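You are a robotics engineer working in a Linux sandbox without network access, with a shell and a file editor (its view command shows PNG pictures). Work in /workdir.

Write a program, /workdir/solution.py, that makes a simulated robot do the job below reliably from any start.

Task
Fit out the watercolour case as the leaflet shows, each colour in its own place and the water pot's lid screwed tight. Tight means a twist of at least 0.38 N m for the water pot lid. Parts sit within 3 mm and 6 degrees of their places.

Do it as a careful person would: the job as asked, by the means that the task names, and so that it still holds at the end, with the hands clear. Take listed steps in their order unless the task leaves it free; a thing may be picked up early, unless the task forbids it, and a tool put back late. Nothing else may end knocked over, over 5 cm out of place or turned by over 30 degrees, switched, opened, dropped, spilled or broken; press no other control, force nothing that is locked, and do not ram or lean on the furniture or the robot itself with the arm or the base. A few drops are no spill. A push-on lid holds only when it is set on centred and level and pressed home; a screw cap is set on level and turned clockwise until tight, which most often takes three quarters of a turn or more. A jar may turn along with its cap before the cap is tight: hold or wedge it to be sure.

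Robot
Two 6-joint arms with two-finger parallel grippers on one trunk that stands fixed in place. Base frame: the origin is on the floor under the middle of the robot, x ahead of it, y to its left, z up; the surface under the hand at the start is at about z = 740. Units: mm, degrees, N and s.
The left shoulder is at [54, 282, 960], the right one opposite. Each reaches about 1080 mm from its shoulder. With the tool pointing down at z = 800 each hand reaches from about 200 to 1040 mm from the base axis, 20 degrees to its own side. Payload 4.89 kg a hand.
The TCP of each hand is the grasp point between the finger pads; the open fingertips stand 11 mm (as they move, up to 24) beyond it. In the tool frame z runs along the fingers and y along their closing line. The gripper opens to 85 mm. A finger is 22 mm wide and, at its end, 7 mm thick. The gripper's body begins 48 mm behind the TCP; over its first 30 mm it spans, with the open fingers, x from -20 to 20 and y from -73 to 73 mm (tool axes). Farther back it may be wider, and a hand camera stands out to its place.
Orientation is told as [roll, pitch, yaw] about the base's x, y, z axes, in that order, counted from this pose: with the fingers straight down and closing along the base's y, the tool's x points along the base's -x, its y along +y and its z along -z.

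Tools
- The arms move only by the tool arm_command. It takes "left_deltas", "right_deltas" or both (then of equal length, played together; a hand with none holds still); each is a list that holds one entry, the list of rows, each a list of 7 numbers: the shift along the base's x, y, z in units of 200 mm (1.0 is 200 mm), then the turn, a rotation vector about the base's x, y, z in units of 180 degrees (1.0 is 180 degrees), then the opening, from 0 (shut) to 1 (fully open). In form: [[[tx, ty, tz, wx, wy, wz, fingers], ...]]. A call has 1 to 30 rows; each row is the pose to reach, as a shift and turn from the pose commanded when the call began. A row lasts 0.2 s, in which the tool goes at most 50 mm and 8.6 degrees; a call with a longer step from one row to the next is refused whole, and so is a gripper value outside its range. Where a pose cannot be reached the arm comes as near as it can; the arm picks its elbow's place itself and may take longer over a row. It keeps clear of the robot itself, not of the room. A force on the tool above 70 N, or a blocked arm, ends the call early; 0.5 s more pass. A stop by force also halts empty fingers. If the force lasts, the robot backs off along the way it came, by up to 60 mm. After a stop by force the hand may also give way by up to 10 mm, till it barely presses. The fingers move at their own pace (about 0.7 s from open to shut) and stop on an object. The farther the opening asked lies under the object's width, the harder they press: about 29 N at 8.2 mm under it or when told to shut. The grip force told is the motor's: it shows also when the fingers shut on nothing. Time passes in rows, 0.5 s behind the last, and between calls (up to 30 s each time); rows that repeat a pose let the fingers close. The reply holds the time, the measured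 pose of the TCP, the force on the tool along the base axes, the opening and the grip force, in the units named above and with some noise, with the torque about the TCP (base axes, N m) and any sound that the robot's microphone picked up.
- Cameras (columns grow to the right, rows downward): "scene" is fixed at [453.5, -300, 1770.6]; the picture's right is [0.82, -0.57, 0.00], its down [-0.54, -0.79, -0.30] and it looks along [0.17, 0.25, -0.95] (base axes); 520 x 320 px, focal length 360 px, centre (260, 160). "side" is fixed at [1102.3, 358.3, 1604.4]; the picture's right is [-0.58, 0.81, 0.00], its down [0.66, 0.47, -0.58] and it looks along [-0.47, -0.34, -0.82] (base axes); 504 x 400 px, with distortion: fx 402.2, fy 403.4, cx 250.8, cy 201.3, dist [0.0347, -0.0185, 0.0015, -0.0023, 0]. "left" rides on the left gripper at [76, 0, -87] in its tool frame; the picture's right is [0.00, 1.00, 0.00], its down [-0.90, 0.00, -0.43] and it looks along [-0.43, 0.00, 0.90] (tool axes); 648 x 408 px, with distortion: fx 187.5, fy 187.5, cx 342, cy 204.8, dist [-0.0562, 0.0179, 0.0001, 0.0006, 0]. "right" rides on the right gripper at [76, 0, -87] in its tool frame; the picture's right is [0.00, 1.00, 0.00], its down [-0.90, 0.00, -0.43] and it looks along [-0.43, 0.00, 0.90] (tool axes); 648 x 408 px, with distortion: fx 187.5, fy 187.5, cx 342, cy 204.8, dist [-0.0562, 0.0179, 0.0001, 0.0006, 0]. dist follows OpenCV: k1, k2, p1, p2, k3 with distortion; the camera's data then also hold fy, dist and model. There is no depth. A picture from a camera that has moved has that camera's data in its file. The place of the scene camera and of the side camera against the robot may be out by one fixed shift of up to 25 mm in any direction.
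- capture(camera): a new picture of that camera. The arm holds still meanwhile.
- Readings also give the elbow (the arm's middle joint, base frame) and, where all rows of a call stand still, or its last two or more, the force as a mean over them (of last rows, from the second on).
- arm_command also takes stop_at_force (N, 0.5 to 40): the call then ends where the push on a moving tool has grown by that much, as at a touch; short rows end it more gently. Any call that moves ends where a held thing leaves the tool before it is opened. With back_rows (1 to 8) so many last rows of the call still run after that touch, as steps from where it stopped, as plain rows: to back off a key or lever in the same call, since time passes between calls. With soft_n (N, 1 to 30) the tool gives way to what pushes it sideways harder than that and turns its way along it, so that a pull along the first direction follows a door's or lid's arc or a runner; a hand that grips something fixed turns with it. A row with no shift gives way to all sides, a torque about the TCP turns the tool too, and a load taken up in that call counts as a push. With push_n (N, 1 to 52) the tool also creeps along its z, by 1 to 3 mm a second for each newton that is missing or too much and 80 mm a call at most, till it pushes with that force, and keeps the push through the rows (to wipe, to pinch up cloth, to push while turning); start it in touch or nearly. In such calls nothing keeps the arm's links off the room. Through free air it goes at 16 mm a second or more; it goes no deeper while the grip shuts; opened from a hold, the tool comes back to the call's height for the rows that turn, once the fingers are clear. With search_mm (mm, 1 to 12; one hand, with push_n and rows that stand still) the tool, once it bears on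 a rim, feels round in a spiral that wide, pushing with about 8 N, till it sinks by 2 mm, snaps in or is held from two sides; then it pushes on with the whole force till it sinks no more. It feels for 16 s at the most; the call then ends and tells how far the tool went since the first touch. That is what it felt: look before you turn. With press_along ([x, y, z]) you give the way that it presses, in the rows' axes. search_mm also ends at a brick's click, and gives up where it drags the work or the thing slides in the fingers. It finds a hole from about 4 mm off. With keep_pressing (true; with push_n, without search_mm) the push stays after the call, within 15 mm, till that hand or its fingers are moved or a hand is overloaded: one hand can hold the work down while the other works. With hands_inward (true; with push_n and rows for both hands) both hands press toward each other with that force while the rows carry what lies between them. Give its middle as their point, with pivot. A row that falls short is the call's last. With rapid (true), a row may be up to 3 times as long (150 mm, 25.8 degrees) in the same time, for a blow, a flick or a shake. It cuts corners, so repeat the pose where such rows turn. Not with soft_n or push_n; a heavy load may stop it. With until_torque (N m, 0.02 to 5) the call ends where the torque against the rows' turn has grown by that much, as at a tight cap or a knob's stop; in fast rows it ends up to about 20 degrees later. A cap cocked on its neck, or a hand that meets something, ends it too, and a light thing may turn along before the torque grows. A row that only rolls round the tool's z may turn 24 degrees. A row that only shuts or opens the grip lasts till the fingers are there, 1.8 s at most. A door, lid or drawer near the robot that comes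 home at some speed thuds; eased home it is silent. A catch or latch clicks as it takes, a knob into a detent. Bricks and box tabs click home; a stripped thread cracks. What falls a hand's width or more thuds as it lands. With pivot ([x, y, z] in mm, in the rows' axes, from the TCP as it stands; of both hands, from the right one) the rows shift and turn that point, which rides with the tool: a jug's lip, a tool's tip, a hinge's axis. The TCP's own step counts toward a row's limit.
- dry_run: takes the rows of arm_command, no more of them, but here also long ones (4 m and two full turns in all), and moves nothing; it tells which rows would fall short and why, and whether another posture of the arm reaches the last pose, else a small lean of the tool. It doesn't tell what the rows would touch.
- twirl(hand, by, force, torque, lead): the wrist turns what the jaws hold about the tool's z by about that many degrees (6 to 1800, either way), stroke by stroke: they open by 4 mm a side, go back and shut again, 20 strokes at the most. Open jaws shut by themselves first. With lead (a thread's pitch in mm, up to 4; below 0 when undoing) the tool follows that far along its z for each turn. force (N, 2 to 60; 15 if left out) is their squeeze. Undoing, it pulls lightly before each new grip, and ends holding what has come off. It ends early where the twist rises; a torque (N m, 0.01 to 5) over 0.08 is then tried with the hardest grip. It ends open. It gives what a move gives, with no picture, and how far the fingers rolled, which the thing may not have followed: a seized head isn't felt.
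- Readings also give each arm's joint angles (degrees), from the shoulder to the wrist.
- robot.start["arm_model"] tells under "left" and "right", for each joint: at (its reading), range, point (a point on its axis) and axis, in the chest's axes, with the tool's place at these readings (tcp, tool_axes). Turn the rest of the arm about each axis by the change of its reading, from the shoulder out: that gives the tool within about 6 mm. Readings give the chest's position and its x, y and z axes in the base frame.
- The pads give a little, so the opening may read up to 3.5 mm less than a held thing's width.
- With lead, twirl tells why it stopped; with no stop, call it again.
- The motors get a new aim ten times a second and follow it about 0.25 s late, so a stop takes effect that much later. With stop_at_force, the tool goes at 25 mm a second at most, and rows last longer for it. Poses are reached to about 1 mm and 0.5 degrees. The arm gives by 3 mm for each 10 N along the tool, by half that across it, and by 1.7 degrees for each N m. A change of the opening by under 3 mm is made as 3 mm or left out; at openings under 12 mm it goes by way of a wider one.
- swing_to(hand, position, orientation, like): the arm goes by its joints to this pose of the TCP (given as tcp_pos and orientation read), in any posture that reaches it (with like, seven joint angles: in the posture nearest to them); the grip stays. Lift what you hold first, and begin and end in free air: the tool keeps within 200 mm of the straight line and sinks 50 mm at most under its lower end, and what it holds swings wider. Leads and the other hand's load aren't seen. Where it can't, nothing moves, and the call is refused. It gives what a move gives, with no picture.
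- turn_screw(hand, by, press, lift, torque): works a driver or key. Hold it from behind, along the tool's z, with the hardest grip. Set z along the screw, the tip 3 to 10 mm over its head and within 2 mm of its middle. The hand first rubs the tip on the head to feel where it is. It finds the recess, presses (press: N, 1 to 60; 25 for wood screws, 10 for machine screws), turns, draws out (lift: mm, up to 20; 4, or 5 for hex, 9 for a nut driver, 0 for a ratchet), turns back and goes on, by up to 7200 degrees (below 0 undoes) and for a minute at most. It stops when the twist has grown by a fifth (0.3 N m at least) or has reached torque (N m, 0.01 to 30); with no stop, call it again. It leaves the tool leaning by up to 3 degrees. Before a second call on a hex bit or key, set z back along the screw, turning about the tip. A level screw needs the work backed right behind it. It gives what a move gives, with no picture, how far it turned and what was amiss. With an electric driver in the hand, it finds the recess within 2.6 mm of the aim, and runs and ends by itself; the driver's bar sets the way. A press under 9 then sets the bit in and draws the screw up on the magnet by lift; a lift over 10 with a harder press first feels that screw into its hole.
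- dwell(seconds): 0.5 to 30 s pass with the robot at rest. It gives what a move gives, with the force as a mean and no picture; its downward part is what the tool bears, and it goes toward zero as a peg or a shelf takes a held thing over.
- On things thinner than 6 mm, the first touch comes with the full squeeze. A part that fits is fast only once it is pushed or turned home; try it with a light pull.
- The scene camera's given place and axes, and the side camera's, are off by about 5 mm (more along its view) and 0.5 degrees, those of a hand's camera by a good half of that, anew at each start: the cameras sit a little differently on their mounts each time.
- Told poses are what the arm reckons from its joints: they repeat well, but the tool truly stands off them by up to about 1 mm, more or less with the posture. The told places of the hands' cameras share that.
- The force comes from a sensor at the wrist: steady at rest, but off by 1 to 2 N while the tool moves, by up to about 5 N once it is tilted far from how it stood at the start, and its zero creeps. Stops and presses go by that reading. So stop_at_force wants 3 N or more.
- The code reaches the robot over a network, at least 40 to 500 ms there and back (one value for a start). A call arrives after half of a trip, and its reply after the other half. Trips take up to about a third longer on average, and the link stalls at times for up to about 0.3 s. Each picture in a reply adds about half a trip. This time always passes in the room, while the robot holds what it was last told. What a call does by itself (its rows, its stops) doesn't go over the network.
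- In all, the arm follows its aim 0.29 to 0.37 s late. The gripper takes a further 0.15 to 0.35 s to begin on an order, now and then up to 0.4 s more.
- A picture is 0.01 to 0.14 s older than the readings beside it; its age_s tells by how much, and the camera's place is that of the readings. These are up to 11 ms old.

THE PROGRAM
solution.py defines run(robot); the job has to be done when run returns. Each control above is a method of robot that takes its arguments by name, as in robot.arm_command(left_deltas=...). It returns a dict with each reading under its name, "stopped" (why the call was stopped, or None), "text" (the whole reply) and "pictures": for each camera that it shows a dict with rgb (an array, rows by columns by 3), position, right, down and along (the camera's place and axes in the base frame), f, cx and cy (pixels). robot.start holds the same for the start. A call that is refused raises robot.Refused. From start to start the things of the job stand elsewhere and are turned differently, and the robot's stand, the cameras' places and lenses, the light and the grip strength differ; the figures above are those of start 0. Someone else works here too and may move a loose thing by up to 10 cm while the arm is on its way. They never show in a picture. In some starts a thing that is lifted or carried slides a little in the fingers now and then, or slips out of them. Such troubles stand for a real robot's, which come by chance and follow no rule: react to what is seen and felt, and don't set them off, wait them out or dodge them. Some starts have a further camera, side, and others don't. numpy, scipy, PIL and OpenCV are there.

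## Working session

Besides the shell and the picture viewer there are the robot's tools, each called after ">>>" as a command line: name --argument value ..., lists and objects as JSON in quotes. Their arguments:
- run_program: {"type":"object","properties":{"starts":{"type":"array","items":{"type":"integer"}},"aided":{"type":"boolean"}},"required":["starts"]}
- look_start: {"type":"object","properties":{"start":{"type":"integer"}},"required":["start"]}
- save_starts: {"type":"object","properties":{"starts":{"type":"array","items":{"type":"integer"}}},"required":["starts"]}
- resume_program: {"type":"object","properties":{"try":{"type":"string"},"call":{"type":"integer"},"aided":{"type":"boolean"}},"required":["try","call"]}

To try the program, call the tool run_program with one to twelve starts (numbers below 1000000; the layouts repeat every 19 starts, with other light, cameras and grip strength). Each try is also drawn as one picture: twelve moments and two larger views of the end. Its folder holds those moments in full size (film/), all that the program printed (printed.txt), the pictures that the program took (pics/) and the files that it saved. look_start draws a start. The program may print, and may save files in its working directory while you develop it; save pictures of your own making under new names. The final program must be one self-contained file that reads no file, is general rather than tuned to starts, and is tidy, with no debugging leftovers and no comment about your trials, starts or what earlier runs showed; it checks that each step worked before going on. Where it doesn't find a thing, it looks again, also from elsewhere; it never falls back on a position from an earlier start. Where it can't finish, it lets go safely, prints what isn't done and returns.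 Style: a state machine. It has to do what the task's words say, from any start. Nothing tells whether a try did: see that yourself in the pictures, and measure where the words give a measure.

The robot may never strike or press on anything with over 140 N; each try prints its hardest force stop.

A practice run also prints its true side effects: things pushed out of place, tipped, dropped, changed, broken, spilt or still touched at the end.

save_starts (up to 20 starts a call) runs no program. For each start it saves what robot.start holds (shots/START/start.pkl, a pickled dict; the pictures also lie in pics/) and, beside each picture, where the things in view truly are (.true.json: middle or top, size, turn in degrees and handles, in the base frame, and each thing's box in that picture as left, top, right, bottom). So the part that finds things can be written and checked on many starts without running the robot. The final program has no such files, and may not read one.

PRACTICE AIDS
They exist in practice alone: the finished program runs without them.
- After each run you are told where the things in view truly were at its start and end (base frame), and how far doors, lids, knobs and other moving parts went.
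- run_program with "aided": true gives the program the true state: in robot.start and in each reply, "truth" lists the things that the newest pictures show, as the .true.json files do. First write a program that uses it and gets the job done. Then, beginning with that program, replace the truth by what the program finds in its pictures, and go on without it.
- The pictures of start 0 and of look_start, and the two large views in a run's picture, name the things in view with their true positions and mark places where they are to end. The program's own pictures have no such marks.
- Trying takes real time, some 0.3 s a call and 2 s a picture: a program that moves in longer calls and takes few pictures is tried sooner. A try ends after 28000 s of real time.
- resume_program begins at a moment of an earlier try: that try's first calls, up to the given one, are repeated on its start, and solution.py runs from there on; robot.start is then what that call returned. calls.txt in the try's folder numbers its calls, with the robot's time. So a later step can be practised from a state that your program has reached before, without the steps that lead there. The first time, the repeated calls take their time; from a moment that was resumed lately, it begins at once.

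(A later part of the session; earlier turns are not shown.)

```bash
cd /workdir && cat src/4_vision* src/5_recognise*
```

```text
# ---------------------------------------------------------------- seeing

FINGER_ROW = 224


def sample(image, pixels):
    """The image at these (column, row) places."""
    at = [pixels[..., 1], pixels[..., 0]]
    if image.ndim == 2:
        return map_coordinates(image, at, np.float32, order=1, mode='nearest')
    return np.stack([sample(image[..., c], pixels) for c in range(image.shape[2])], -1)


def edge_field(rgb):
    """Edge directions as doubled-angle vectors: long at a clear edge, whatever its polarity."""
    r, g, b = cv2.split(np.log(cv2.GaussianBlur(np.float32(rgb), (0, 0), 0.7) + 25))
    total = 0
    for channel in ((r + g + b) / 3, 1.5 * (r - b), 2 * g - r - b):
        dy, dx = np.gradient(channel)
        total = total + (dx + 1j * dy) ** 2
    peak = cv2.dilate(np.abs(total).astype(np.float32), np.ones((3, 3)))
    return (total / (peak + 0.035 ** 2)).astype(np.complex64)


class View:
    """One picture with its camera, the boxes of the hand in front of it, and the mat's colour."""

    def __init__(self, picture, mount, blocks, wood):
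        u, _, vt = np.linalg.svd(np.array([picture['right'], picture['down'], picture['along']], float).T)
        self.told = shift(picture['position'])
        self.told[:3, :3] = u @ vt
        self.focal = np.array([picture['f'], picture.get('fy', picture['f'])])
        self.centre = np.array([picture['cx'], picture['cy']])
        self.dist = picture.get('dist', np.zeros(5))
        self.rgb = np.ascontiguousarray(picture['rgb'], np.uint8)
        self.blocks, self.wood = blocks, wood
        self.maps = {}
        self.mount(mount)

    def mount(self, correction):
        self.pose = self.told @ correction
        self.eye = place_of(self.pose)

    def project(self, points):
        """Pixels of the points, and which of them lie in the picture."""
        local = (points - self.eye) @ self.pose[:3, :3]
        depth = np.maximum(local[..., 2], 1)
        x, y = local[..., 0] / depth, local[..., 1] / depth
        k1, k2, p1, p2, k3 = self.dist
        r2 = np.minimum(x * x + y * y, 4)
        gain = 1 + r2 * (k1 + r2 * (k2 + r2 * k3))
        bent = np.stack([x * gain + 2 * p1 * x * y + p2 * (r2 + 2 * x * x),
                         y * gain + 2 * p2 * x * y + p1 * (r2 + 2 * y * y)], -1)
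        pixels = bent * self.focal + self.centre
        (rows, columns, _), column, row = self.rgb.shape, pixels[..., 0], pixels[..., 1]
        inside = (r2 < 2.4) & (depth > 15) & (column > 4) & (row > 4) & (column < columns - 5) & (row < rows - 5)
        return pixels, inside

    def slope(self, points):
        """Pixels per mm along the base's axes, as N x 2 x 3."""
        pixels = self.project(points[:, None] + 0.05 * np.eye(4, 3))[0]
        return (pixels[:, :3] - pixels[:, 3:]).swapaxes(1, 2) / 0.05

    def sees(self, points):
        points = np.atleast_2d(points)
        return self.project(points)[1] & ~hidden(self.eye, points, self.blocks)

    def colour(self, points):
        return np.median(sample(self.rgb, self.project(points)[0]), 0)

    def ceiling(self):
        """The level at which each channel clips."""
        if 'ceiling' not in self.maps:
            self.maps['ceiling'] = np.percentile(self.rgb[::2, ::2].reshape(-1, 3), 99.9, axis=0)
        return self.maps['ceiling']

    def tint(self, name):
        if name not in self.maps:
            r, g, b = cv2.split(cv2.GaussianBlur(np.float32(self.rgb), (0, 0), 0.6))
            wr, wg, wb = map(float, self.wood)
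            if name == 'wood':
                value = r - 0.8 * b
            elif name == 'white':
                value = 1.5 * (np.minimum(np.minimum(r, g), b) - 0.7 * wb / wr * np.maximum(np.maximum(r, g), b))
            elif name == 'red':
                value = wg / wr * r - g
            elif name == 'yellow':
                value = 1.5 * (wb / wg * g - b)
            else:
                value = 1.5 * (b - wb / wr * r)
            self.maps[name] = value
        return self.maps[name]

    def edges(self):
        if 'edges' not in self.maps:
            self.maps['edges'] = edge_field(self.rgb)
        return self.maps['edges']


def match_edges(shape, pose, view, reach, blocks):
    """Seeks the shape's edges in a view, within reach pixels of where the pose puts them.

    Gives the points in sight, their pixel shift per mm, the offsets found and which were found.
    """
    step = shape.steps(pose[None], view.eye)[0]
    points = carry(pose, shape.points[step != 0])
    tangents = shape.tangents[step != 0] @ pose[:3, :3].T * step[step != 0, None]
    sight = points - view.eye
    margin = np.linalg.norm(sight, axis=1, keepdims=True) / view.focal[0]
    outside = points - 2 * margin * unit(np.cross(tangents, sight))
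    pixels, keep = view.project(points)
    if shape.blocks:
        keep &= ~hidden(view.eye, outside + sight, view.blocks + blocks + moved(pose, shape.blocks))
        keep &= ~hidden(view.eye, points - 0.5 * unit(sight), moved(pose, shape.blocks))
    else:
        keep &= ~hidden(view.eye, outside - 2 * unit(sight), view.blocks + blocks)
    points, pixels = points[keep], pixels[keep]
    slope = view.slope(points)
    along = unit(np.einsum('nij,nj->ni', slope, tangents[keep]))
    across = along[:, ::-1] * [1, -1]
    stations = np.arange(-reach - 1, reach + 1.01, 0.5)
    strip = pixels[:, None, None] + stations[:, None, None] * across[:, None, None] \
        + np.array([-1, 0, 1])[:, None] * along[:, None, None]
    profile = sample(view.tint(shape.tint), strip).mean(2)
    rise, stations = profile[:, 2:] - profile[:, :-2], stations[1:-1]
    before, middle, after = rise[:, :-2], rise[:, 1:-1], rise[:, 2:]
    peaks = (middle >= before) & (middle >= after) & (middle > 2.5)
    best = np.argmax(peaks * np.sqrt(np.abs(middle)) * np.exp(-(stations[1:-1] / reach) ** 2), 1)
    a, b, c, found = (m[np.arange(len(best)), best] for m in (before, middle, after, peaks))
    offsets = stations[best + 1] + 0.25 * (a - c) / np.minimum(a - 2 * b + c, -1e-6)
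    return points, np.einsum('ni,nij->nj', across, slope), np.where(found, offsets, 0), found


def rigid_rows(points, gains, frame):
    """Pixel shifts per mm and per degree of a motion in this frame."""
    gains = gains @ frame[:3, :3]
    return np.hstack([gains, np.radians(np.cross(carry(inverse(frame), points), gains))])


def motion(vector):
    return shift(vector[:3]) @ turn(vector[3:])


def robust_step(rows, offsets, state, spread, scale):
    """The change of state that explains the offsets, with outliers weighed down."""
    prior = np.diag(1 / np.square(spread))
    change, weights = np.zeros(len(state)), 1 / (1 + (offsets / (2 * scale)) ** 2)
    for _ in range(5):
        weighed = rows.T * weights
        change = np.linalg.solve(weighed @ rows + prior, weighed @ offsets - prior @ state)
        weights = 1 / (1 + ((offsets - rows @ change) / scale) ** 2)
    return change


def fit(shape, pose, views, spread, blocks=(), axes=np.eye(4), reaches=(4, 3, 2, 2)):
    """Refines a pose; spread tells how free it is along and about the axes.

    Gives the pose and the share of the shape's edges that are seen where it puts them.
    """
    frame = put_at(axes, place_of(pose))
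    start, state, share = inverse(frame) @ pose, np.zeros(6), 0.0
    for reach in reaches:
        matches = [match_edges(shape, pose, view, reach, list(blocks)) for view in views]
        points, gains, offsets, found = (np.concatenate(m) for m in zip(*matches))
        if found.sum() < 8:
            return pose, 0.0
        rows = rigid_rows(points[found], gains[found], put_at(frame, place_of(pose)))
        change = robust_step(rows, offsets[found], state, spread, reach / 4)
        state += change
        pose = frame @ motion(state) @ start
        share = np.exp(-(offsets[found] - rows @ change) ** 2).sum() / (len(found) + 4)
    return pose, share


def calibrate(case, views):
    """Finds the case and how the camera sits on its mount, from views in differing attitudes."""
    spread = [30, 30, 0.3, 0.02, 0.02, 10, 1, 1, 1, 0.1, 0.1, 0.1]
    start, state, share = case, np.zeros(12), 0.0
    for reach in (9, 7, 5, 4, 3, 2, 2):
        rows, offsets, total = [], [], 0
        for view in views:
            points, gains, offset, found = match_edges(CASE, case, view, reach, [])
            rows.append(np.hstack([rigid_rows(points, gains, case), -rigid_rows(points, gains, view.pose)])[found])
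            offsets.append(offset[found])
            total += len(found)
        rows, offsets = np.vstack(rows), np.concatenate(offsets)
        change = robust_step(rows, offsets, state, spread, reach / 4)
        state += change
        case, mount = start @ motion(state[:6]), motion(state[6:])
        for view in views:
            view.mount(mount)
        share = np.exp(-(offsets - rows @ change) ** 2).sum() / (total + 4)
    return case, mount, share


def has_hue(colours, wood, hues):
    """Which colours differ from wood and lie in these ranges."""
    logs = np.log((colours + 3.0) / wood)
    green, blue = logs[..., 1] - logs[..., 0], logs[..., 2] - logs[..., 0]
    fits = np.hypot(green, blue) > 0.2
    for value, (low, high) in zip((green, blue, logs[..., 2]), hues):
        fits &= (low < value) & (value < high)
    return fits


def plan_maps(views, area, z, cell, hues):
    """The views' edges on a level plane, and where they show these hues; columns run along x, rows along y."""
    x0, x1, y0, y1 = area
    x, y = np.meshgrid(np.arange(x0, x1, cell), np.arange(y0, y1, cell))
    points = np.stack([x, y, np.full(x.shape, z)], -1)
    edges, patches, weights = 0, np.zeros(x.shape), 1e-3
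    for view in views:
        pixels, inside = view.project(points)
        inside &= pixels[..., 1] < FINGER_ROW
        sight = points - view.eye
        weight = inside * (200 * sight[..., 2] / np.einsum('ijk,ijk->ij', sight, sight)) ** 2
        picture = cv2.remap(view.rgb, pixels.astype(np.float32), None, cv2.INTER_LINEAR,
                            borderMode=cv2.BORDER_REPLICATE)
        edges, weights = edges + weight * edge_field(picture), weights + weight
        if hues:
            patches += weight * has_hue(picture, view.wood, hues)
    return edges / weights, patches / weights


def spot(shape, views, area, z, yaws, cell, hues=None):
    """Yields poses of an upright shape whose origin lies at height z, the likeliest first."""
    step = shape.steps(np.eye(4)[None], Z * 1e5)[0]
    upper = (step != 0) & (shape.points[:, 2] > shape.points[step != 0, 2].max() - 11)
    points, tangents = shape.points[upper], shape.tangents[upper]
    field, patches = plan_maps(views, area, z + points[:, 2].mean(), cell, hues)
    parts = [cv2.GaussianBlur(part.astype(np.float32), (0, 0), 1.0) for part in (field.real, field.imag)]
    radius = int(np.linalg.norm(points[:, :2], axis=1).max() / cell) + 1
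    scores = []
    for yaw in yaws:
        column, row = np.round(carry(spin(yaw), points)[:, :2] / cell).astype(int).T + radius
        kernel = np.zeros((2 * radius + 1,) * 2, np.complex64)
        np.add.at(kernel, (row, column), -(carry(spin(yaw), tangents) @ [1, 1j, 0]) ** 2 / len(points))
        scores.append(sum(cv2.filter2D(part, -1, k.copy(), borderType=cv2.BORDER_CONSTANT)
                          for part, k in zip(parts, (kernel.real, kernel.imag))))
    girth = np.abs(points[:, :2]).max(0).min()
    best, which = np.max(scores, 0) + 0.25 * cv2.GaussianBlur(patches, (0, 0), 0.7 * girth / cell), np.argmax(scores, 0)
    while best.max() > 0:
        row, column = np.unravel_index(best.argmax(), best.shape)
        yield shift(area[0] + column * cell, area[2] + row * cell, z) @ spin(yaws[which[row, column]])
        cv2.circle(best, (int(column), int(row)), int(20 / cell), -1.0, -1)


def edge_scores(shape, poses, views):
    """How well each of many poses lines up with the edges in the views."""
    every = max(1, len(shape.points) // 56)
    middle = np.median(place_of(poses), 0)
    points = np.vstack([shape.points[::every].T, np.ones(len(shape.points[::every]))])
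    relative = poses[:, :3] - shift(middle)[:3] * [0, 0, 0, 1]
    total = 0
    for view in views:
        slope = view.slope(middle[None])[0]
        plane = slope[0] + 1j * slope[1]
        nearness = view.pose[:3, 2] / ((middle - view.eye) @ view.pose[:3, 2])
        pixels = view.project(middle)[0] @ [1, 1j] + plane @ relative @ points / (1 + nearness @ relative @ points)
        rows, columns = view.rgb.shape[:2]
        edges = view.edges()[np.clip(pixels.imag + 0.5, 0, rows - 1).astype(int),
                             np.clip(pixels.real + 0.5, 0, columns - 1).astype(int)]
        along = plane @ poses[:, :3, :3] @ shape.tangents[::every].T
        length = np.abs(along) + 1e-6
        agree = -(edges * np.conj(along) ** 2).real / length - 0.2 * length
        total = total + (agree * (shape.steps(poses, view.eye, every) != 0)).sum(1) / np.linalg.norm(slope[0])
    return total


def search(kind, middle, levels, views):
    """The pose of a part that lies in any attitude near this point, on one of these levels."""
    rng, count = np.random.default_rng(0), 1500
    lean = unit(rng.normal(size=(count, 3)) * [1, 1, 0]) * rng.uniform(0, 1, (count, 1))
    lean[:count // 2] = 0
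    chances = (1, 0, 0) if kind.size[0] > 100 else (0.65, 0.3, 0.05) if kind is PAN else (0.8, 0.05, 0.15)
    lying = np.array([0 * X, 90 * Y, 90 * X])[rng.choice(3, count, p=chances)]
    attitude = Rotation.from_rotvec(rng.uniform(0, 360, (count, 1)) * Z, degrees=True) \
        * Rotation.from_rotvec(lean * min(45, 1400 / kind.size.max()), degrees=True) \
        * Rotation.from_rotvec(lying, degrees=True)
    poses = np.tile(np.eye(4), (count, 1, 1))
    poses[:, :3, :3] = attitude.as_matrix()
    poses[:, :2, 3] = middle[:2] + rng.normal(0, 4, (count, 2))
    poses[:, 2, 3] = rng.choice(levels, count) + kind.height(poses)
    for keep, reach in ((80, 1.8), (40, 1.2), (20, 0.7), (10, 0.4)):
        best = poses[np.argsort(-edge_scores(kind.shape, poses, views))[:keep]]
        tries = np.repeat(best, 10, 0)
        jitter = Rotation.from_rotvec(rng.normal(0, 120 / kind.size.max() * reach, (len(tries), 3)), degrees=True)
        tries[:, :3, :3] = jitter.as_matrix() @ tries[:, :3, :3]
        tries[:, :3, 3] += rng.normal(0, 0.8 * reach, (len(tries), 3))
        poses = np.vstack([best, tries])
    return poses[edge_scores(kind.shape, poses, views).argmax()]


def face_points(kind, pose):
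    """Points about the middle of a part's top."""
    return carry(pose, stack((rectangle(*kind.size[:2] / 6), kind.size[2] / 2), ([[0, 0]], kind.size[2] / 2)))


def hue_fits(kind, pose, views):
    """Whether most views show the kind's hue on some of the part at this pose."""
    points = carry(pose, skin([(np.eye(4), kind.size / 2 - 1)], kind.size.min() / 3))
    return np.median([has_hue(sample(v.rgb, v.project(points)[0]), v.wood, kind.hues).mean() for v in views]) > 0.1


def shows_white(pan, views):
    """Whether there is a white rim or wall at this pose."""
    points = carry(pan, skin([(np.eye(4), PAN.size / 2 - 1)], 3))
    return np.median([np.percentile(sample(v.tint('white'), v.project(points)[0]), 90) / v.wood[2] for v in views]) > 0.58


def paint_costs(pan, views):
    """How badly each paint explains the pan's top, for any light, glare and clipping; None if unseen."""
    upness = max(0.0, pan[2, 2])
    light, glare = (grid.reshape(-1, 1, 1) for grid in np.meshgrid(np.linspace(-3, 3, 19), np.linspace(0, 1.5, 16) ** 2))
    shade = (0.62 + 0.38 * upness) * np.exp(light * (0.3 - 0.15 * upness))
    paints = np.array([*PAINTS.values(), SHADED_WHITE])
    shown = ((paints * shade) ** 2.2 + glare * np.array([1, 1.3, 1.75]) ** 2.2) ** (1 / 2.2)
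    costs = []
    for view in views:
        if unit(view.eye - place_of(pan)) @ pan[:3, 2] > 0.28:
            miss = (np.minimum(shown * view.wood, view.ceiling()) - view.colour(face_points(PAN, pan))) \
                / (0.06 * view.wood.mean())
            cost = (np.square(miss).sum(2) + light[:, 0] ** 2 + 4 * glare[:, 0]).min(0)
            cost[0] = min(cost[0], cost[-1] + 12 * upness ** 2)
            costs.append(np.log1p(cost[:-1] / 4))
    return np.mean(costs, 0) if costs else None


def is_coloured(costs):
    return costs is not None and costs.argmin() > 0


def same_box(pose):
    """The poses in which a part fills the same box."""
    return [pose @ turn(180 * axis) for axis in (0 * X, X, Y, Z)]


def turn_paint_up(pan, views):
    """The pan's pose, turned over if its other face shows a colour, and how well each paint suits it."""
    readings = [(pose, paint_costs(pose, views)) for pose in (pan, pan @ turn(180 * Y))]
    coloured = [(pose, costs) for pose, costs in readings if is_coloured(costs)]
    return min(coloured, key=lambda c: c[1].min() - c[1][0]) if coloured else (pan, None)


def lying_flat(kind, pose, levels):
    """The nearest pose in which a part lies flat on one of these levels."""
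    up = pose[2, :3]
    axis = np.eye(3)[np.abs(up).argmax()] * np.sign(up[np.abs(up).argmax()])
    if kind.is_round and abs(up[2]) < 0.7:
        axis = up * [1, 1, 0]
    flat = put_at(swing(pose[:3, :3] @ axis, Z) @ pose, place_of(pose))
    flat[2, 3] = min(levels + kind.height(flat), key=lambda z: abs(z - pose[2, 3]))
    return flat


def apart(kind, a, b):
    """How far any corner of a part lies apart in two poses."""
    return np.linalg.norm(corners(a, kind.size / 2) - corners(b, kind.size / 2), axis=1).max()


def settle(kind, shape, pose, views, levels, blocks):
    """Fits a part as lying flat and as leaning; flat counts unless leaning explains clearly more."""
    lean = 8 if kind.size[0] < 100 else 1.5
    free, free_share = fit(shape, pose, views, [3, 3, 3, lean, lean, 8], blocks, reaches=(5, 3, 2, 2))
    flat = lying_flat(kind, free, levels)
    flat, flat_share = fit(shape, flat, views, [3, 3, 0.01, 0.01, 0.01, 8], blocks, reaches=(3, 2, 2))
    leaning = apart(kind, flat, free) > 3.5 and tilt_of(flat @ inverse(free)) > 0.7 * lean and free_share > 1.1 * flat_share
    return (free, free_share) if leaning or free_share > 1.6 * flat_share else (flat, flat_share)


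Sighting = namedtuple('Sighting', 'share pose paint')
LEAST_SHARE, SURE_SHARE = 0.35, 0.55


def examine(kind, pose, views, levels, blocks):
    """Fits a part from a pose that is nearly right."""
    if kind is PAN:
        pose, paint = turn_paint_up(pose, views)
        pose, share = settle(kind, PAN.shape if paint is None else PAINTED_PAN, pose, views, levels, blocks)
        return Sighting(share * shows_white(pose, views), *turn_paint_up(pose, views))
    starts = [pose @ spin(yaw) for yaw in ((0, 180) if kind is BRUSH else (0,))]
    if kind.size[0] > 100:
        starts = [start @ shift(along * X) for start in starts for along in (0, 8, -8, 17, -17, 26, -26)]
        starts = [max((fit(kind.shape, start, views, [4, 3, 1, 0.1, 0.1, 3], blocks, reaches=(4, 2)) for start in starts),
                      key=lambda result: result[1])[0]]
    pose, share = settle(kind, kind.shape, starts[0], views, levels, blocks)
    return Sighting(share * hue_fits(kind, pose, views), pose, None)


def locate(kind, guess, views, levels, blocks):
    """The best account of a part that lies near a guessed pose."""
    first = examine(kind, guess, views, levels, blocks)
    if first.share > SURE_SHARE + 0.15:
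        return first
    found = search(kind, place_of(guess), levels, views)
    second = examine(kind, min(same_box(found), key=lambda p: angle_apart(p, guess)), views, levels, blocks)
    return second if second.share > 1.05 * first.share else first


def held_pose(part, tool, view):
    """Where a held part is: about where it was gripped, unless the picture shows clearly that it slid."""
    firm, firm_share = fit(part.shape(), part.pose, [view], [1, 0.3, 0.2, 0.1, 0.2, 0.3], axes=tool, reaches=(3, 2, 2))
    slid, slid_share = fit(part.shape(), part.pose, [view], [4, 0.3, 4, 0.3, 6, 0.3], axes=tool, reaches=(9, 6, 4, 2, 2))
    if slid_share > max(1.25 * firm_share, LEAST_SHARE) and apart(part.kind, firm, slid) > 2:
        return slid
    return firm if firm_share > LEAST_SHARE else part.pose


def rim_shadow(pan, view):
    """How dark the line just inside a blank pan's near rim is: a cake of paint makes one, the underside none."""
    sight = (view.eye - place_of(pan)) @ pan[:3, :3]
    near = np.abs(sight[:2]).argmax()
    outward, along = np.eye(3)[near] * np.sign(sight[near]), np.eye(3)[1 - near]
    half = PAN.size / 2
    points = (half[near] - np.arange(-2, 5, 0.2))[:, None] * outward + 6 * np.sign(sight[2]) * Z \
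        + np.linspace(-0.6, 0.6, 21)[:, None, None] * half[1 - near] * along
    profile = sample(view.rgb, view.project(carry(pan, points))[0]).mean((0, 2))
    banks = np.minimum(np.maximum.accumulate(profile), np.maximum.accumulate(profile[::-1])[::-1])
    return (1 - profile / banks)[10:28].max()
```

```bash
cd /workdir && cat src/6_scene* src/7_arm*
```

```text
# ---------------------------------------------------------------- what is where



class Part:
    """A part as last seen. A pan's step follows from its colour, so it may change."""

    def __init__(self, step):
        self.step, self.kind = step, step.kind
        self.pose, self.seated, self.is_tight, self.tries = None, False, False, 0
        self.paint, self.shadows = None, [None, None]

    def blocks(self):
        return [] if self.pose is None else moved(self.pose, self.kind.body)

    def shape(self):
        return PAINTED_PAN if is_coloured(self.paint) else self.kind.shape

    def colour(self):
        return list(PAINTS).index(self.step.name.split()[0])

    def is_blank(self):
        return self.kind is PAN and self.paint is None

    def is_doubtful(self):
        """Whether this is a pan that has yet to show its paint from above."""
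        return self.kind is PAN and (self.paint is None or tilt_of(self.pose) > 45)

    def is_miscast(self):
        """Whether this is a pan that was dealt a colour which suits it badly."""
        return self.kind is PAN and not self.is_doubtful() and self.paint[self.colour()] > self.paint.min() + 1

    def take(self, sighting):
        self.share = sighting.share
        self.pose = sighting.pose
        if sighting.paint is not None:
            self.paint = (self.paint + 2 * sighting.paint) / 3 if is_coloured(self.paint) else sighting.paint

    def take_shadow(self, shadow):
        """Decides by a blank pan's rim shadow whether its top is white paint or its underside."""
        self.shadows[0], other = shadow, self.shadows[1]
        if shadow > 0.07 or (other is not None and shadow >= other):
            self.paint = 3 * BLANK_COSTS
        else:
            self.pose = self.pose @ turn(180 * Y)
            self.shadows.reverse()


class Scene:
    """The work station, the case and the parts."""

    def __init__(self, case):
        self.station = self.case = case
        self.parts = [Part(step) for step in LEAFLET]
        self.refuted = []

    def is_in_case(self, pose):
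        return not Obstacles(moved(self.case, [CASE_OUTLINE])).clear(place_of(pose), 1)

    def levels_at(self, kind, pose):
        """The heights of what a part may lie on there."""
        beyond = (np.abs(place_of(inverse(self.station @ MAT[0]) @ pose)) - MAT[1])[:2].max()
        if self.is_in_case(pose):
            levels = [FLOOR, FLOOR + (6 if kind is BRUSH else 3)]
        else:
            levels = [0] * int(beyond < kind.size.max() / 2) + [-MAT_THICKNESS] * int(beyond > -15) \
                + [REST_HEIGHT] * (kind is BRUSH)
        return self.station[2, 3] + np.array(levels)

    def best_views(self, views, pose, count=4):
        """The nearest views that show a place and its surroundings."""
        around = place_of(pose) + 18 * np.array([X, -X, Y, -Y])
        screens = moved(self.station, LEAFLET_STAND + [TUB])
        showing = (v for v in views if v.sees(around).all() and not hidden(v.eye, place_of(pose)[None], screens)[0])
        return sorted(showing, key=lambda v: np.linalg.norm(v.eye - place_of(pose)))[:count]

    def of_kind(self, kind):
        return [part for part in self.parts if part.kind is kind]

    def part_blocks(self, but=None):
        return [b for part in self.parts if part is not but for b in part.blocks()]

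    def standing(self, but=None):
        """Everything that stands on the table or the mat."""
        return moved(self.station, FURNITURE) + moved(self.case, CASE.blocks + [CASE_FLOOR]) + self.part_blocks(but)

    def obstacles(self, but=None, extra=()):
        return Obstacles(moved(self.station, [TABLE, MAT]) + self.standing(but) + list(extra))

    def screens(self, part, point):
        """What may hide the edges of a part near this point."""
        blocks = moved(self.station, [MAT] + LEAFLET_STAND) + moved(self.case, CASE.blocks) \
            + [b for other in self.parts if other is not part and other.kind is not RAIL for b in other.blocks()]
        return [b for b in blocks if Obstacles([b]).clear(point, 2) and not Obstacles([b]).clear(point, 90)]

    def seat(self, part):
        if part.kind is LID:
            pot = self.of_kind(POT)[0]
            return self.case @ part.step.seat if not pot.seated else shift(*place_of(pot.pose - self.seat(pot))[:2], 0) \
                @ self.case @ part.step.seat
        return self.case @ part.step.seat

    def misfit(self, part, pose):
        """How far a pose is from the part's seat, in mm and degrees."""
        seat = self.seat(part)
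        if part.kind.is_round:
            angle = tilt_of(pose)
        elif part.kind is BRUSH:
            angle = angle_between(pose[:3, 0], seat[:3, 0])
        else:
            angle = min(angle_apart(seat @ spin(yaw), pose) for yaw in part.kind.turns)
        return np.linalg.norm(place_of(pose) - place_of(seat)), angle

    def measure(self, part, views):
        """A part's pose near where it is thought to be, and the share of its edges that bear it out."""
        blocks = self.screens(part, place_of(part.pose))
        return fit(part.shape(), part.pose, views, [1.5, 1.5, 0.7, 2, 2, 3], blocks, reaches=(4, 3, 2))

    def refresh(self, part, views):
        pose, share = fit(part.shape(), part.pose, views, [0.5, 0.5, 0.01, 0.01, 0.01, 0.01], self.screens(part, place_of(part.pose)))
        if share > SURE_SHARE:
            part.pose = pose

    def is_seated(self, part, views):
        return True

    def note_seated(self, part):
        part.seated = True

    def join_lid_and_pot(self, lid_pose):
        """From now on the two are one part."""
        pot, lid = self.of_kind(POT)[0], self.of_kind(LID)[0]
        shut = Part(SHUT_POT_STEP)
        shut.pose = put_at(lid_pose, [*lid_pose[:2, 3], self.seat(shut)[2, 3]])
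        self.parts[self.parts.index(pot):self.parts.index(lid) + 1] = [shut]
        return shut

    def refute(self, part):
        self.refuted.append((part.kind, part.pose))
        part.pose = None

    def follow_case(self, views):
        """Updates the case's pose, and that of all that lies in it; tells whether it was seen."""
        blocks = self.part_blocks()
        spread = [5, 5, 0.01, 0.01, 0.01, 3]
        case, share = fit(CASE, self.case, views, spread, blocks)
        if share < 0.4:
            x, y, z = place_of(self.case)
            yaws = yaw_of(self.case) + np.arange(-40, 41, 2)
            for guess in itertools.islice(spot(CASE, views, (x - 300, x + 300, y - 350, y + 350), z, yaws, 3), 3):
                near = moved(guess @ inverse(self.case), blocks)
                case, share = max((case, share), fit(CASE, guess, views, spread, near, reaches=(8, 5, 3, 2, 2)),
                                  key=lambda result: result[1])
        if share < LEAST_SHARE:
            return False
        for part in self.parts:
            if part.seated:
                part.pose = case @ inverse(self.case) @ part.pose
        self.case = case
        return True

    def sight(self, part, guess, views):
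        return locate(part.kind, guess, views, self.levels_at(part.kind, guess), self.screens(part, place_of(guess)))

    def is_taken(self, pose):
        """Whether something else is known to be at this place; a pan may lie in a rail, though."""
        blocks = moved(self.station, LEAFLET_STAND + [TUB]) + moved(self.case, CASE_WALLS) \
            + [b for part in self.parts if not (part.kind is RAIL and part.seated) for b in part.blocks()]
        x, y, _ = carry(inverse(self.station), place_of(pose))
        on_table = -207 < x < (200 if abs(y) > 160 else 90) and abs(y) < 540
        return not (on_table and Obstacles(blocks).clear(place_of(pose), 5))

    def find(self, kind, views, in_case):
        """Gives poses to the parts of a kind that have none, as far as the views show them in or beside the case."""
        missing = [part for part in self.of_kind(kind) if part.pose is None]
        if not missing:
            return
        ground = corners(*(moved(self.case, [CASE_OUTLINE]) if in_case else moved(self.station, [TABLE]))[0])
        area = np.ravel([(axis.min() - 20, axis.max() + 20) for axis in ground.T[:2]])
        yaws = [0] if kind.is_round else np.arange(0, 180, 4 if kind.size[0] > 100 else 12)
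        z = self.station[2, 3] + kind.size[2] / 2 + (8 if kind is BRUSH or in_case else -3)
        sightings = []
        for guess in itertools.islice(spot(kind.shape, views, area, z, yaws, 1.5 if kind is PAN else 2, kind.hues), 400):
            if self.is_in_case(guess) == in_case and not self.is_taken(guess):
                near = self.best_views(views, guess)
                if len(near) > 1 and (kind is PAN or hue_fits(kind, guess, near)):
                    sightings.append(self.sight(missing[0], guess, near))
                    if sightings[-1].share > SURE_SHARE and not self.is_taken(sightings[-1].pose):
                        missing.pop(0).take(sightings.pop())
            if not missing or sum(s.share < LEAST_SHARE for s in sightings) > (8 if in_case else 25):
                break
        for sighting in sorted(sightings, key=lambda s: -s.share):
            doubted = any(other is kind and distance(pose, sighting.pose) < 12 for other, pose in self.refuted)
            if missing and sighting.share > LEAST_SHARE + 0.12 * in_case and not (doubted or self.is_taken(sighting.pose)):
                missing.pop(0).take(sighting)

    def survey(self, views):
        """Forgets the loose parts that the views show to be gone, and seeks all that are missing."""
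        for part in self.parts:
            near = [] if part.pose is None or part.seated else self.best_views(views, part.pose)
            if len(near) > 1 and np.linalg.norm(near[1].eye - place_of(part.pose)) < 300:
                sighting = self.sight(part, part.pose, near)
                part.take(sighting)
                if sighting.share < LEAST_SHARE:
                    part.pose = None
            if part.pose is None:
                part.paint, part.shadows = None, [None, None]
        for in_case, kind in itertools.product((False, True), (RAIL, BRUSH, SHUT_POT, POT, LID, DISH, SPONGE, PAN)):
            self.find(kind, views, in_case)
        self.deal_colours()

    def deal_colours(self):
        """Gives each loose pan the free place whose colour suits it best, all things considered."""
        places = [i for i, part in enumerate(self.parts) if part.kind is PAN and not part.seated]
        pans = [self.parts[i] for i in places]
        steps, colours = [pan.step for pan in pans], [pan.colour() for pan in pans]
        costs = [BLANK_COSTS * (pan.pose is not None) if pan.paint is None else pan.paint for pan in pans]
        for row, column in zip(*linear_sum_assignment(np.reshape(costs, (-1, len(PAINTS)))[:, colours])):
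            pans[row].step, self.parts[places[column]] = steps[column], pans[row]


# ---------------------------------------------------------------- the arms

class Setback(Exception):
    """Something went otherwise than planned."""


class Arm:
    """One arm: its readings, its commanded pose (aim), its reach and its camera."""

    def __init__(self, robot, name):
        start = robot.start
        self.robot, self.name, self.side = robot, name, 1 if name == 'left' else -1
        self.shoulder = np.add(start['arm_model'][name]['point'][0], start['chest position'])
        self.mount, self.wood = np.eye(4), np.ones(3)
        self.read(start)
        self.aim, self.opening = self.pose, FULL_OPENING

    def read(self, reply):
        roll, pitch, yaw = reply[f'{self.name}_orientation']
        self.pose = shift(reply[f'{self.name}_tcp_pos']) @ spin(yaw) @ turn(pitch * Y) @ turn(roll * X) @ DOWN
        self.width, self.squeeze = reply[f'{self.name}_width'], reply[f'{self.name}_grasp_force']
        self.twist = reply[f'{self.name}_wrist_torque'][2]

    def wrist(self, position, axis):
        """For a TCP and tool axis: the wrist's joints, its middle link's direction and the arm's stretch."""
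        joint = position - 242 * axis
        x, y, _ = joint - self.shoulder
        azimuth = np.arctan2(y, x) + self.side * np.arcsin(134 / max(np.hypot(x, y), 134))
        across = np.array([-np.sin(azimuth), np.cos(azimuth), 0])
        link = unit(np.cross(axis, across))
        way = joint - 100 * link - self.shoulder
        joints = joint - np.array([0 * link, 100 * link, 100 * link - 127 * self.side * across])
        return joints, link, np.linalg.norm(way - (way @ across) * across)

    def roll(self, tool):
        """The last joint's angle at this pose."""
        _, link, _ = self.wrist(place_of(tool), tool[:3, 2])
        return np.degrees(np.arctan2(-link @ tool[:3, 1], -link @ tool[:3, 0]))

    def posed(self, position, axis, roll):
        _, link, _ = self.wrist(position, axis)
        tool = shift(position)
        tool[:3, :3] = np.c_[-link, np.cross(link, axis), axis]
        return tool @ spin(-roll)

    def reaches(self, tool, slack=0):
        return self.wrist(place_of(tool), tool[:3, 2])[2] < 809 + slack and abs(self.roll(tool)) < 168 + slack

    def room(self, tool, obstacles, limit, load=()):
        """How far the hand, the wrist and a load stay from the obstacles at this pose, up to a limit."""
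        points = np.vstack([hand_points(round(self.opening)), np.reshape(load, (-1, 3))])
        joints = self.wrist(place_of(tool), tool[:3, 2])[0]
        return min(obstacles.gap(carry(tool, points), limit), obstacles.gap(joints, limit + 60) - 60)

    def drawn_in(self, tool):
        """The pose, moved toward the shoulder as far as the arm's length demands."""
        joints, _, stretch = self.wrist(place_of(tool), tool[:3, 2])
        return shift(unit((self.shoulder - joints[0]) * [1, 1, 0]) * 1.1 * max(0, stretch - 806)) @ tool

    def line(self, start, goal, step, arc=8):
        """Poses along a straight line, in steps that a row can take and with the roll kept in range."""
        ends = np.array([[*place_of(pose), *pose[:3, 2], self.roll(pose)] for pose in (start, goal)])
        count = max(1, int(np.ceil(np.linalg.norm(ends[1, :3] - ends[0, :3]) / step)))
        while True:
            poses = [self.posed(p[:3], unit(p[3:6]), p[6]) for p in np.linspace(*ends, count + 1)]
            widest = max(angle_apart(a, b) for a, b in zip(poses, poses[1:]))
            if widest < arc + 0.2:
                return poses[1:]
            count = int(count * widest / arc) + 1

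    def play(self, poses, **options):
        """Runs through poses in as few calls as may be; tells whether a stop that was asked for ended it."""
        while poses:
            batch = list(itertools.takewhile(lambda pose: angle_apart(self.aim, pose) < 150, poses[:30]))
            rows = [[*place_of(pose - self.aim) / 200, *turn_of(pose @ inverse(self.aim)) / 180,
                     self.opening / FULL_OPENING] for pose in batch]
            try:
                reply = self.robot.arm_command(**{f'{self.name}_deltas': [np.array(rows).tolist()]}, **options)
            except self.robot.Refused as refusal:
                raise Setback(f'a move was refused: {refusal}') from refusal
            self.read(reply)
            poses, self.aim = poses[len(batch):], batch[-1]
            if reply['stopped']:
                self.aim = self.pose
                if 'asked' in reply['stopped']:
                    return True
                raise Setback(reply['stopped'])
        return False

    def go(self, *goals, step=45):
        """Moves through free air, pausing at each corner."""
        self.play([pose for start, goal in zip((self.aim,) + goals, goals) for pose in self.line(start, goal, step) + [goal]])
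        error = place_of(self.pose - self.aim)
        if np.linalg.norm(error) > 5 or angle_apart(self.pose, self.aim) > 4:
            self.aim = self.pose
            raise Setback(f'the {self.name} arm fell short')
        self.aim = shift(0.3 * error) @ self.aim

    def withdraw(self, way):
        """Leaves what it has touched, gently at first."""
        near = shift(9 * unit(way)) @ self.aim
        self.play(self.line(self.aim, near, 3) + self.line(near, self.drawn_in(shift(way) @ self.aim), 15))
        self.aim = self.pose

    def feel(self, goal, creep, step, force):
        """Moves toward a goal, in short steps over the last stretch; tells whether something was touched."""
        way = place_of(goal - self.aim)
        near = shift(-unit(way) * min(creep, 0.9 * np.linalg.norm(way))) @ goal
        return self.play(self.line(self.aim, near, 4.5) + self.line(near, goal, step), stop_at_force=force)

    def press(self, poses, force, **options):
        """Runs through poses while pushing along the tool, then takes the push off."""
        self.play(poses, push_n=force, **options)
        self.aim = self.pose @ shift(0.3 * force * Z)
        self.play([self.pose])

    def set_jaws(self, opening):
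        self.opening = float(np.clip(opening, 0, FULL_OPENING))
        self.play([self.aim] * 2)

    def look(self):
        picture = self.robot.capture(camera=self.name)['pictures'][self.name]
        return View(picture, self.mount, moved(self.pose, finger_blocks(self.width) + palm_blocks(self.width)), self.wood)
```

```bash
cd /workdir && cat src/8_plan*
```

```text
# ---------------------------------------------------------------- planning

Grip = namedtuple('Grip', 'pose width opening')
Plan = namedtuple('Plan', 'arm grip target seats')
HOVER, RELEASE_GAP, STEEPEST = 45.0, 7.0, 60.0


@functools.lru_cache(maxsize=None)
def holds(kind, seating):
    """The ways to hold a kind: the tool's poses in its frame, the widths, and how much each is disliked."""
    is_long = kind.size[0] > 100
    yaws = range(0, 360, 15 if kind.is_round else 180 if seating or is_long else 90)
    most = kind.leans if seating or is_long else 180
    found = []
    for yaw, lean, offset, ease in itertools.product(yaws, range(-most, most + 1, 5), kind.offsets, (0, 1.5, 3)):
        width = kind.size[1 if yaw % 180 == 0 else 0]
        if offset == kind.offsets[0] or yaw % 180 == 0:
            pose = shift(offset * X) @ spin(yaw) @ turn(lean * Y) @ DOWN @ shift((kind.depth - ease - fingertip(width)) * Z)
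            found.append((pose, width, 1.5 * ease + 0.04 * abs(offset - kind.offsets[0]) + 0.2 * abs(lean) * seating))
    return tuple(np.array(column) for column in zip(*found))


class Planner:
    """Works out how to take a part and where to put it: into its seat, or down again in a better way."""

    def __init__(self, scene, arms, part):
        self.scene, self.arms, self.part, self.kind = scene, arms, part, part.kind
        self.obstacles = scene.obstacles(but=part)

    def allows(self, arm, tool, opening, width):
        return (arm.reaches(tool) and self.obstacles.clear(carry(tool, finger_points(opening, width)), 1.0)
                and self.obstacles.clear(carry(tool, palm_points(opening)), 4.0)
                and self.obstacles.clear(arm.wrist(place_of(tool), tool[:3, 2])[0], 62))

    def can_take(self, arm, grip, pose):
        tools = (pose @ grip.pose @ shift(-back * Z) for back in (0, 15, HOVER))
        return all(self.allows(arm, tool, grip.opening, grip.width) for tool in tools)

    def can_put(self, arm, grip, target):
        tool = target @ grip.pose
        return arm.reaches(shift(25 * Z) @ tool) and self.allows(arm, tool, grip.width + RELEASE_GAP, grip.width)

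    def grips(self, pose, seating):
        """Yields arms and grips for the part at this pose, the handiest first; obstacles are not heeded."""
        poses, widths, costs = holds(self.kind, seating)
        tools = pose @ poses
        tilts = np.degrees(np.arccos(np.clip(-tools[:, 2, 2], -1, 1)))
        leans = np.degrees(np.arccos(np.clip(-poses[:, 2, 2], -1, 1)))
        costs = costs + 0.05 * tilts + 0.04 * np.abs(leans) + 6 * np.abs(tools[:, 2, 1])
        options = []
        for arm in self.arms:
            turning = 3 - np.einsum('ij,nij->n', arm.aim[:3, :3], tools[:, :3, :3])
            effort = costs + 0.5 * np.sqrt(np.abs(turning)) + distance(arm.aim, pose) / 300
            options += [(effort[i] + tight, arm, Grip(poses[i], widths[i], widths[i] + gap))
                        for i in np.flatnonzero(tilts <= STEEPEST + 0.5) if arm.reaches(tools[i])
                        for gap, tight in ((14, 0), (9, 1), (6, 3))]
        for _, arm, grip in sorted(options, key=lambda option: option[0]):
            yield arm, grip

    def seat_for(self, arm, grip):
        """The pose in its seat to which this arm can bring the part, or None."""
        seat, kind = self.scene.seat(self.part), self.kind
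        if kind is LID and arm.name != 'right' or angle_between(grip.pose[:3, 2], -Z) > kind.leans + 8:
            return None
        targets = [seat @ spin(yaw - kind.is_round * heading_of(grip.pose)) for yaw in kind.turns]
        if not kind.is_round:
            targets.sort(key=lambda target: abs(arm.roll(target @ grip.pose) - 0.5 * arm.roll(arm.aim)))
        return next((target for target in targets if self.can_put(arm, grip, target)), None)

    def direct(self, pose):
        for arm, grip in self.grips(pose, True):
            target = self.seat_for(arm, grip)
            if target is not None and self.can_take(arm, grip, pose):
                return Plan(arm, grip, target, True)
        return None

    def spots(self):
        """Free places on the mat, the handiest first."""
        standing, seat = Obstacles(self.scene.standing(but=self.part)), self.scene.seat(self.part)
        places = [self.scene.station @ shift(x, y, 0) for x in range(-135, 60, 25) for y in range(-385, 386, 22)]
        rooms = [standing.gap(place_of(place) + 7 * Z, 65) for place in places]
        costs = [0.04 * (distance(place, seat) + distance(place, self.part.pose)) - room for place, room in zip(places, rooms)]
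        spots = []
        for i in np.argsort(costs):
            if rooms[i] > 33 and all(distance(places[i], spot) > 45 for spot in spots):
                spots.append(places[i])
        return spots

    def rests(self, arm, grip, roll):
        """Yields ways to lay the part down, rolled so far from upright: where it is let go, and how it then lies."""
        axis, floor = grip.pose[:3, 1], Obstacles([block(-900, 900, -900, 900, -900, 0)])
        for amiss in (0, 10, -10) + (20, -20) * (roll == 0 and self.kind is PAN):
            held, lying = (shift(self.kind.height(a) * Z) @ a for a in (turn((roll + amiss) * axis), turn(roll * axis)))
            points = carry(held @ grip.pose, np.vstack([finger_points(grip.width + RELEASE_GAP, grip.width),
                                                        palm_points(grip.width + RELEASE_GAP)]))
            if angle_between((held @ grip.pose)[:3, 2], -Z) > STEEPEST + 0.5 or not floor.clear(points, 1.0):
                continue
            for spot in self.spots:
                frames = sorted((spot @ spin(yaw) for yaw in range(0, 360, 30)),
                                key=lambda frame: abs(arm.roll(frame @ held @ grip.pose)))
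                fitting = (frame for frame in frames if self.can_put(arm, grip, frame @ held) and self.lies_free(frame @ lying))
                for frame in itertools.islice(fitting, 2):
                    yield frame @ held, frame @ lying

    def lies_free(self, pose):
        points = carry(shift(12 * Z) @ pose, skin(self.kind.body, 12.0))
        over_mat = Obstacles(moved(self.scene.station @ shift(0, 0, 20), [(MAT[0], MAT[1] + [-8, -8, 100])]))
        return self.obstacles.clear(points, 6) and not any(over_mat.clear(point, 0.1) for point in points[::3])

    def leads_on(self, pose, rolls):
        """Whether the part can be dealt with from this pose, with so many more re-layings."""
        if tilt_of(pose) > 45:
            return rolls > 0 and self.detour(pose, rolls - 1) is not None
        return self.direct(pose) is not None and not (self.part.is_blank() and self.peep(pose) is None)

    def rest_for(self, arm, grip, rolls, options=(0,)):
        for roll in options:
            for held, lying in itertools.islice(self.rests(arm, grip, roll), 30 if roll == 0 else 3):
                if self.leads_on(lying, rolls):
                    return held
        return None

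    def detour(self, pose, rolls=2):
        """A plan to lay the part down again: upright if that can be done, else on the way to it."""
        for options in ((0,), (90, -90), (180,))[:rolls + 1]:
            takes = ((arm, grip) for arm, grip in self.grips(pose, False)
                     if any(abs(angle_between((turn(roll * grip.pose[:3, 1]) @ grip.pose)[:3, 2], -Z)) < STEEPEST + 20
                            for roll in options) and self.can_take(arm, grip, pose))
            for arm, grip in itertools.islice(takes, 60):
                target = self.rest_for(arm, grip, rolls, options)
                if target is not None:
                    return Plan(arm, grip, target, False)
        return None

    def peep(self, pan):
        """An arm and a pose from which its camera sees a flat pan's rim from close by, or None."""
        options = [(arm, shift(place_of(pan)) @ spin(yaw_of(pan if pan[2, 2] > 0 else pan @ DOWN) + yaw)
                    @ shift(-45, 0, 58) @ turn(-45 * Y) @ DOWN @ shift(-CAMERA_AT))
                   for arm in self.arms for yaw in (0, 180, 90, 270)]
        options.sort(key=lambda option: distance(option[0].aim, pan) + abs(option[0].roll(option[1])))
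        return next(((arm, tool) for arm, tool in options
                     if arm.reaches(tool) and arm.room(tool, self.obstacles, 8) >= 8), None)


def route(arm, goal, ground, obstacles, load):
    """Corners of a free way to a goal: short hops go straight, all else passes over the tallest part."""
    def raised(tool, height, back):
        lowest = carry(tool, np.vstack([hand_points(round(arm.opening)), np.reshape(load, (-1, 3))]))[:, 2].min()
        return arm.drawn_in(shift(-back, 0, max(0, ground + height - lowest)) @ tool)

    start = arm.aim
    margin = 0.8 * min(arm.room(tool, obstacles, 15, load) for tool in (start, goal)) - 0.3
    ways = [[goal]] * int(distance(start, goal) < 30 and angle_apart(start, goal) < 30)
    ways += [[raised(start, height, 0), raised(start, height, back), raised(goal, height, back), raised(goal, height, 0), goal]
             for height, back in ((62, 0), (100, 0), (100, 70), (150, 140), (220, 220))]
    for way in ways:
        way = [b for a, b in zip([start] + way, way) if not np.allclose(a, b, atol=1e-3)] or [goal]
        poses = (pose for a, b in zip([start] + way, way) for pose in arm.line(a, b, 20))
        if all(arm.reaches(pose, 6) and arm.room(pose, obstacles, 15, load) >= margin for pose in poses):
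            return way
    raise Setback(f'the {arm.name} arm has no free way')


def vantage(arm, point, height, obstacles):
    """A pose from which the arm's camera looks down on a point from about this height, or None."""
    for back, up in itertools.product(range(20, 300, 30), (0, 40)):
        lean = max(0, np.degrees(np.arctan2(back, height + up)) - 15)
        tool = shift(point + [-back, 0, height + up]) @ turn(-lean * Y) @ DOWN @ shift(-CAMERA_AT)
        if arm.reaches(tool) and arm.room(tool, obstacles, 25) >= 25:
            return tool
    return None


Clamp = namedtuple('Clamp', 'pot holder headings')


def plan_clamp(planner, left, right, grip):
    """Where the right hand can hold the pot out by its lid for the left to take it, and the stroke it then has."""
    for spot, height, heading in itertools.product(planner.spots, (62, 81), (-25, -35, -45, -55, -15)):
        foot = shift(place_of(spot) + height * Z) @ spin(heading)
        pot = foot @ shift(SHUT_POT.size[2] / 2 * Z)
        holder = foot @ shift(8, 0, 18) @ turn(-65 * Y) @ DOWN @ shift(11, 0, -fingertip(36))
        turners = {yaw: put_at(spin(heading + yaw) @ DOWN, place_of(pot @ grip.pose)) for yaw in range(225, 134, -10)}
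        headings = [heading + yaw for yaw, tool in turners.items()
                    if right.reaches(tool) and right.roll(tool) > 0 and right.room(tool, planner.obstacles, 8) >= 8]
        if len(headings) > 7 and all(left.reaches(tool) and left.room(tool, planner.obstacles, 8) >= 8
                                     for tool in (holder, holder @ shift(-100 * Z))):
            return Clamp(pot, holder, (headings[0], headings[-1]))
    return None
```

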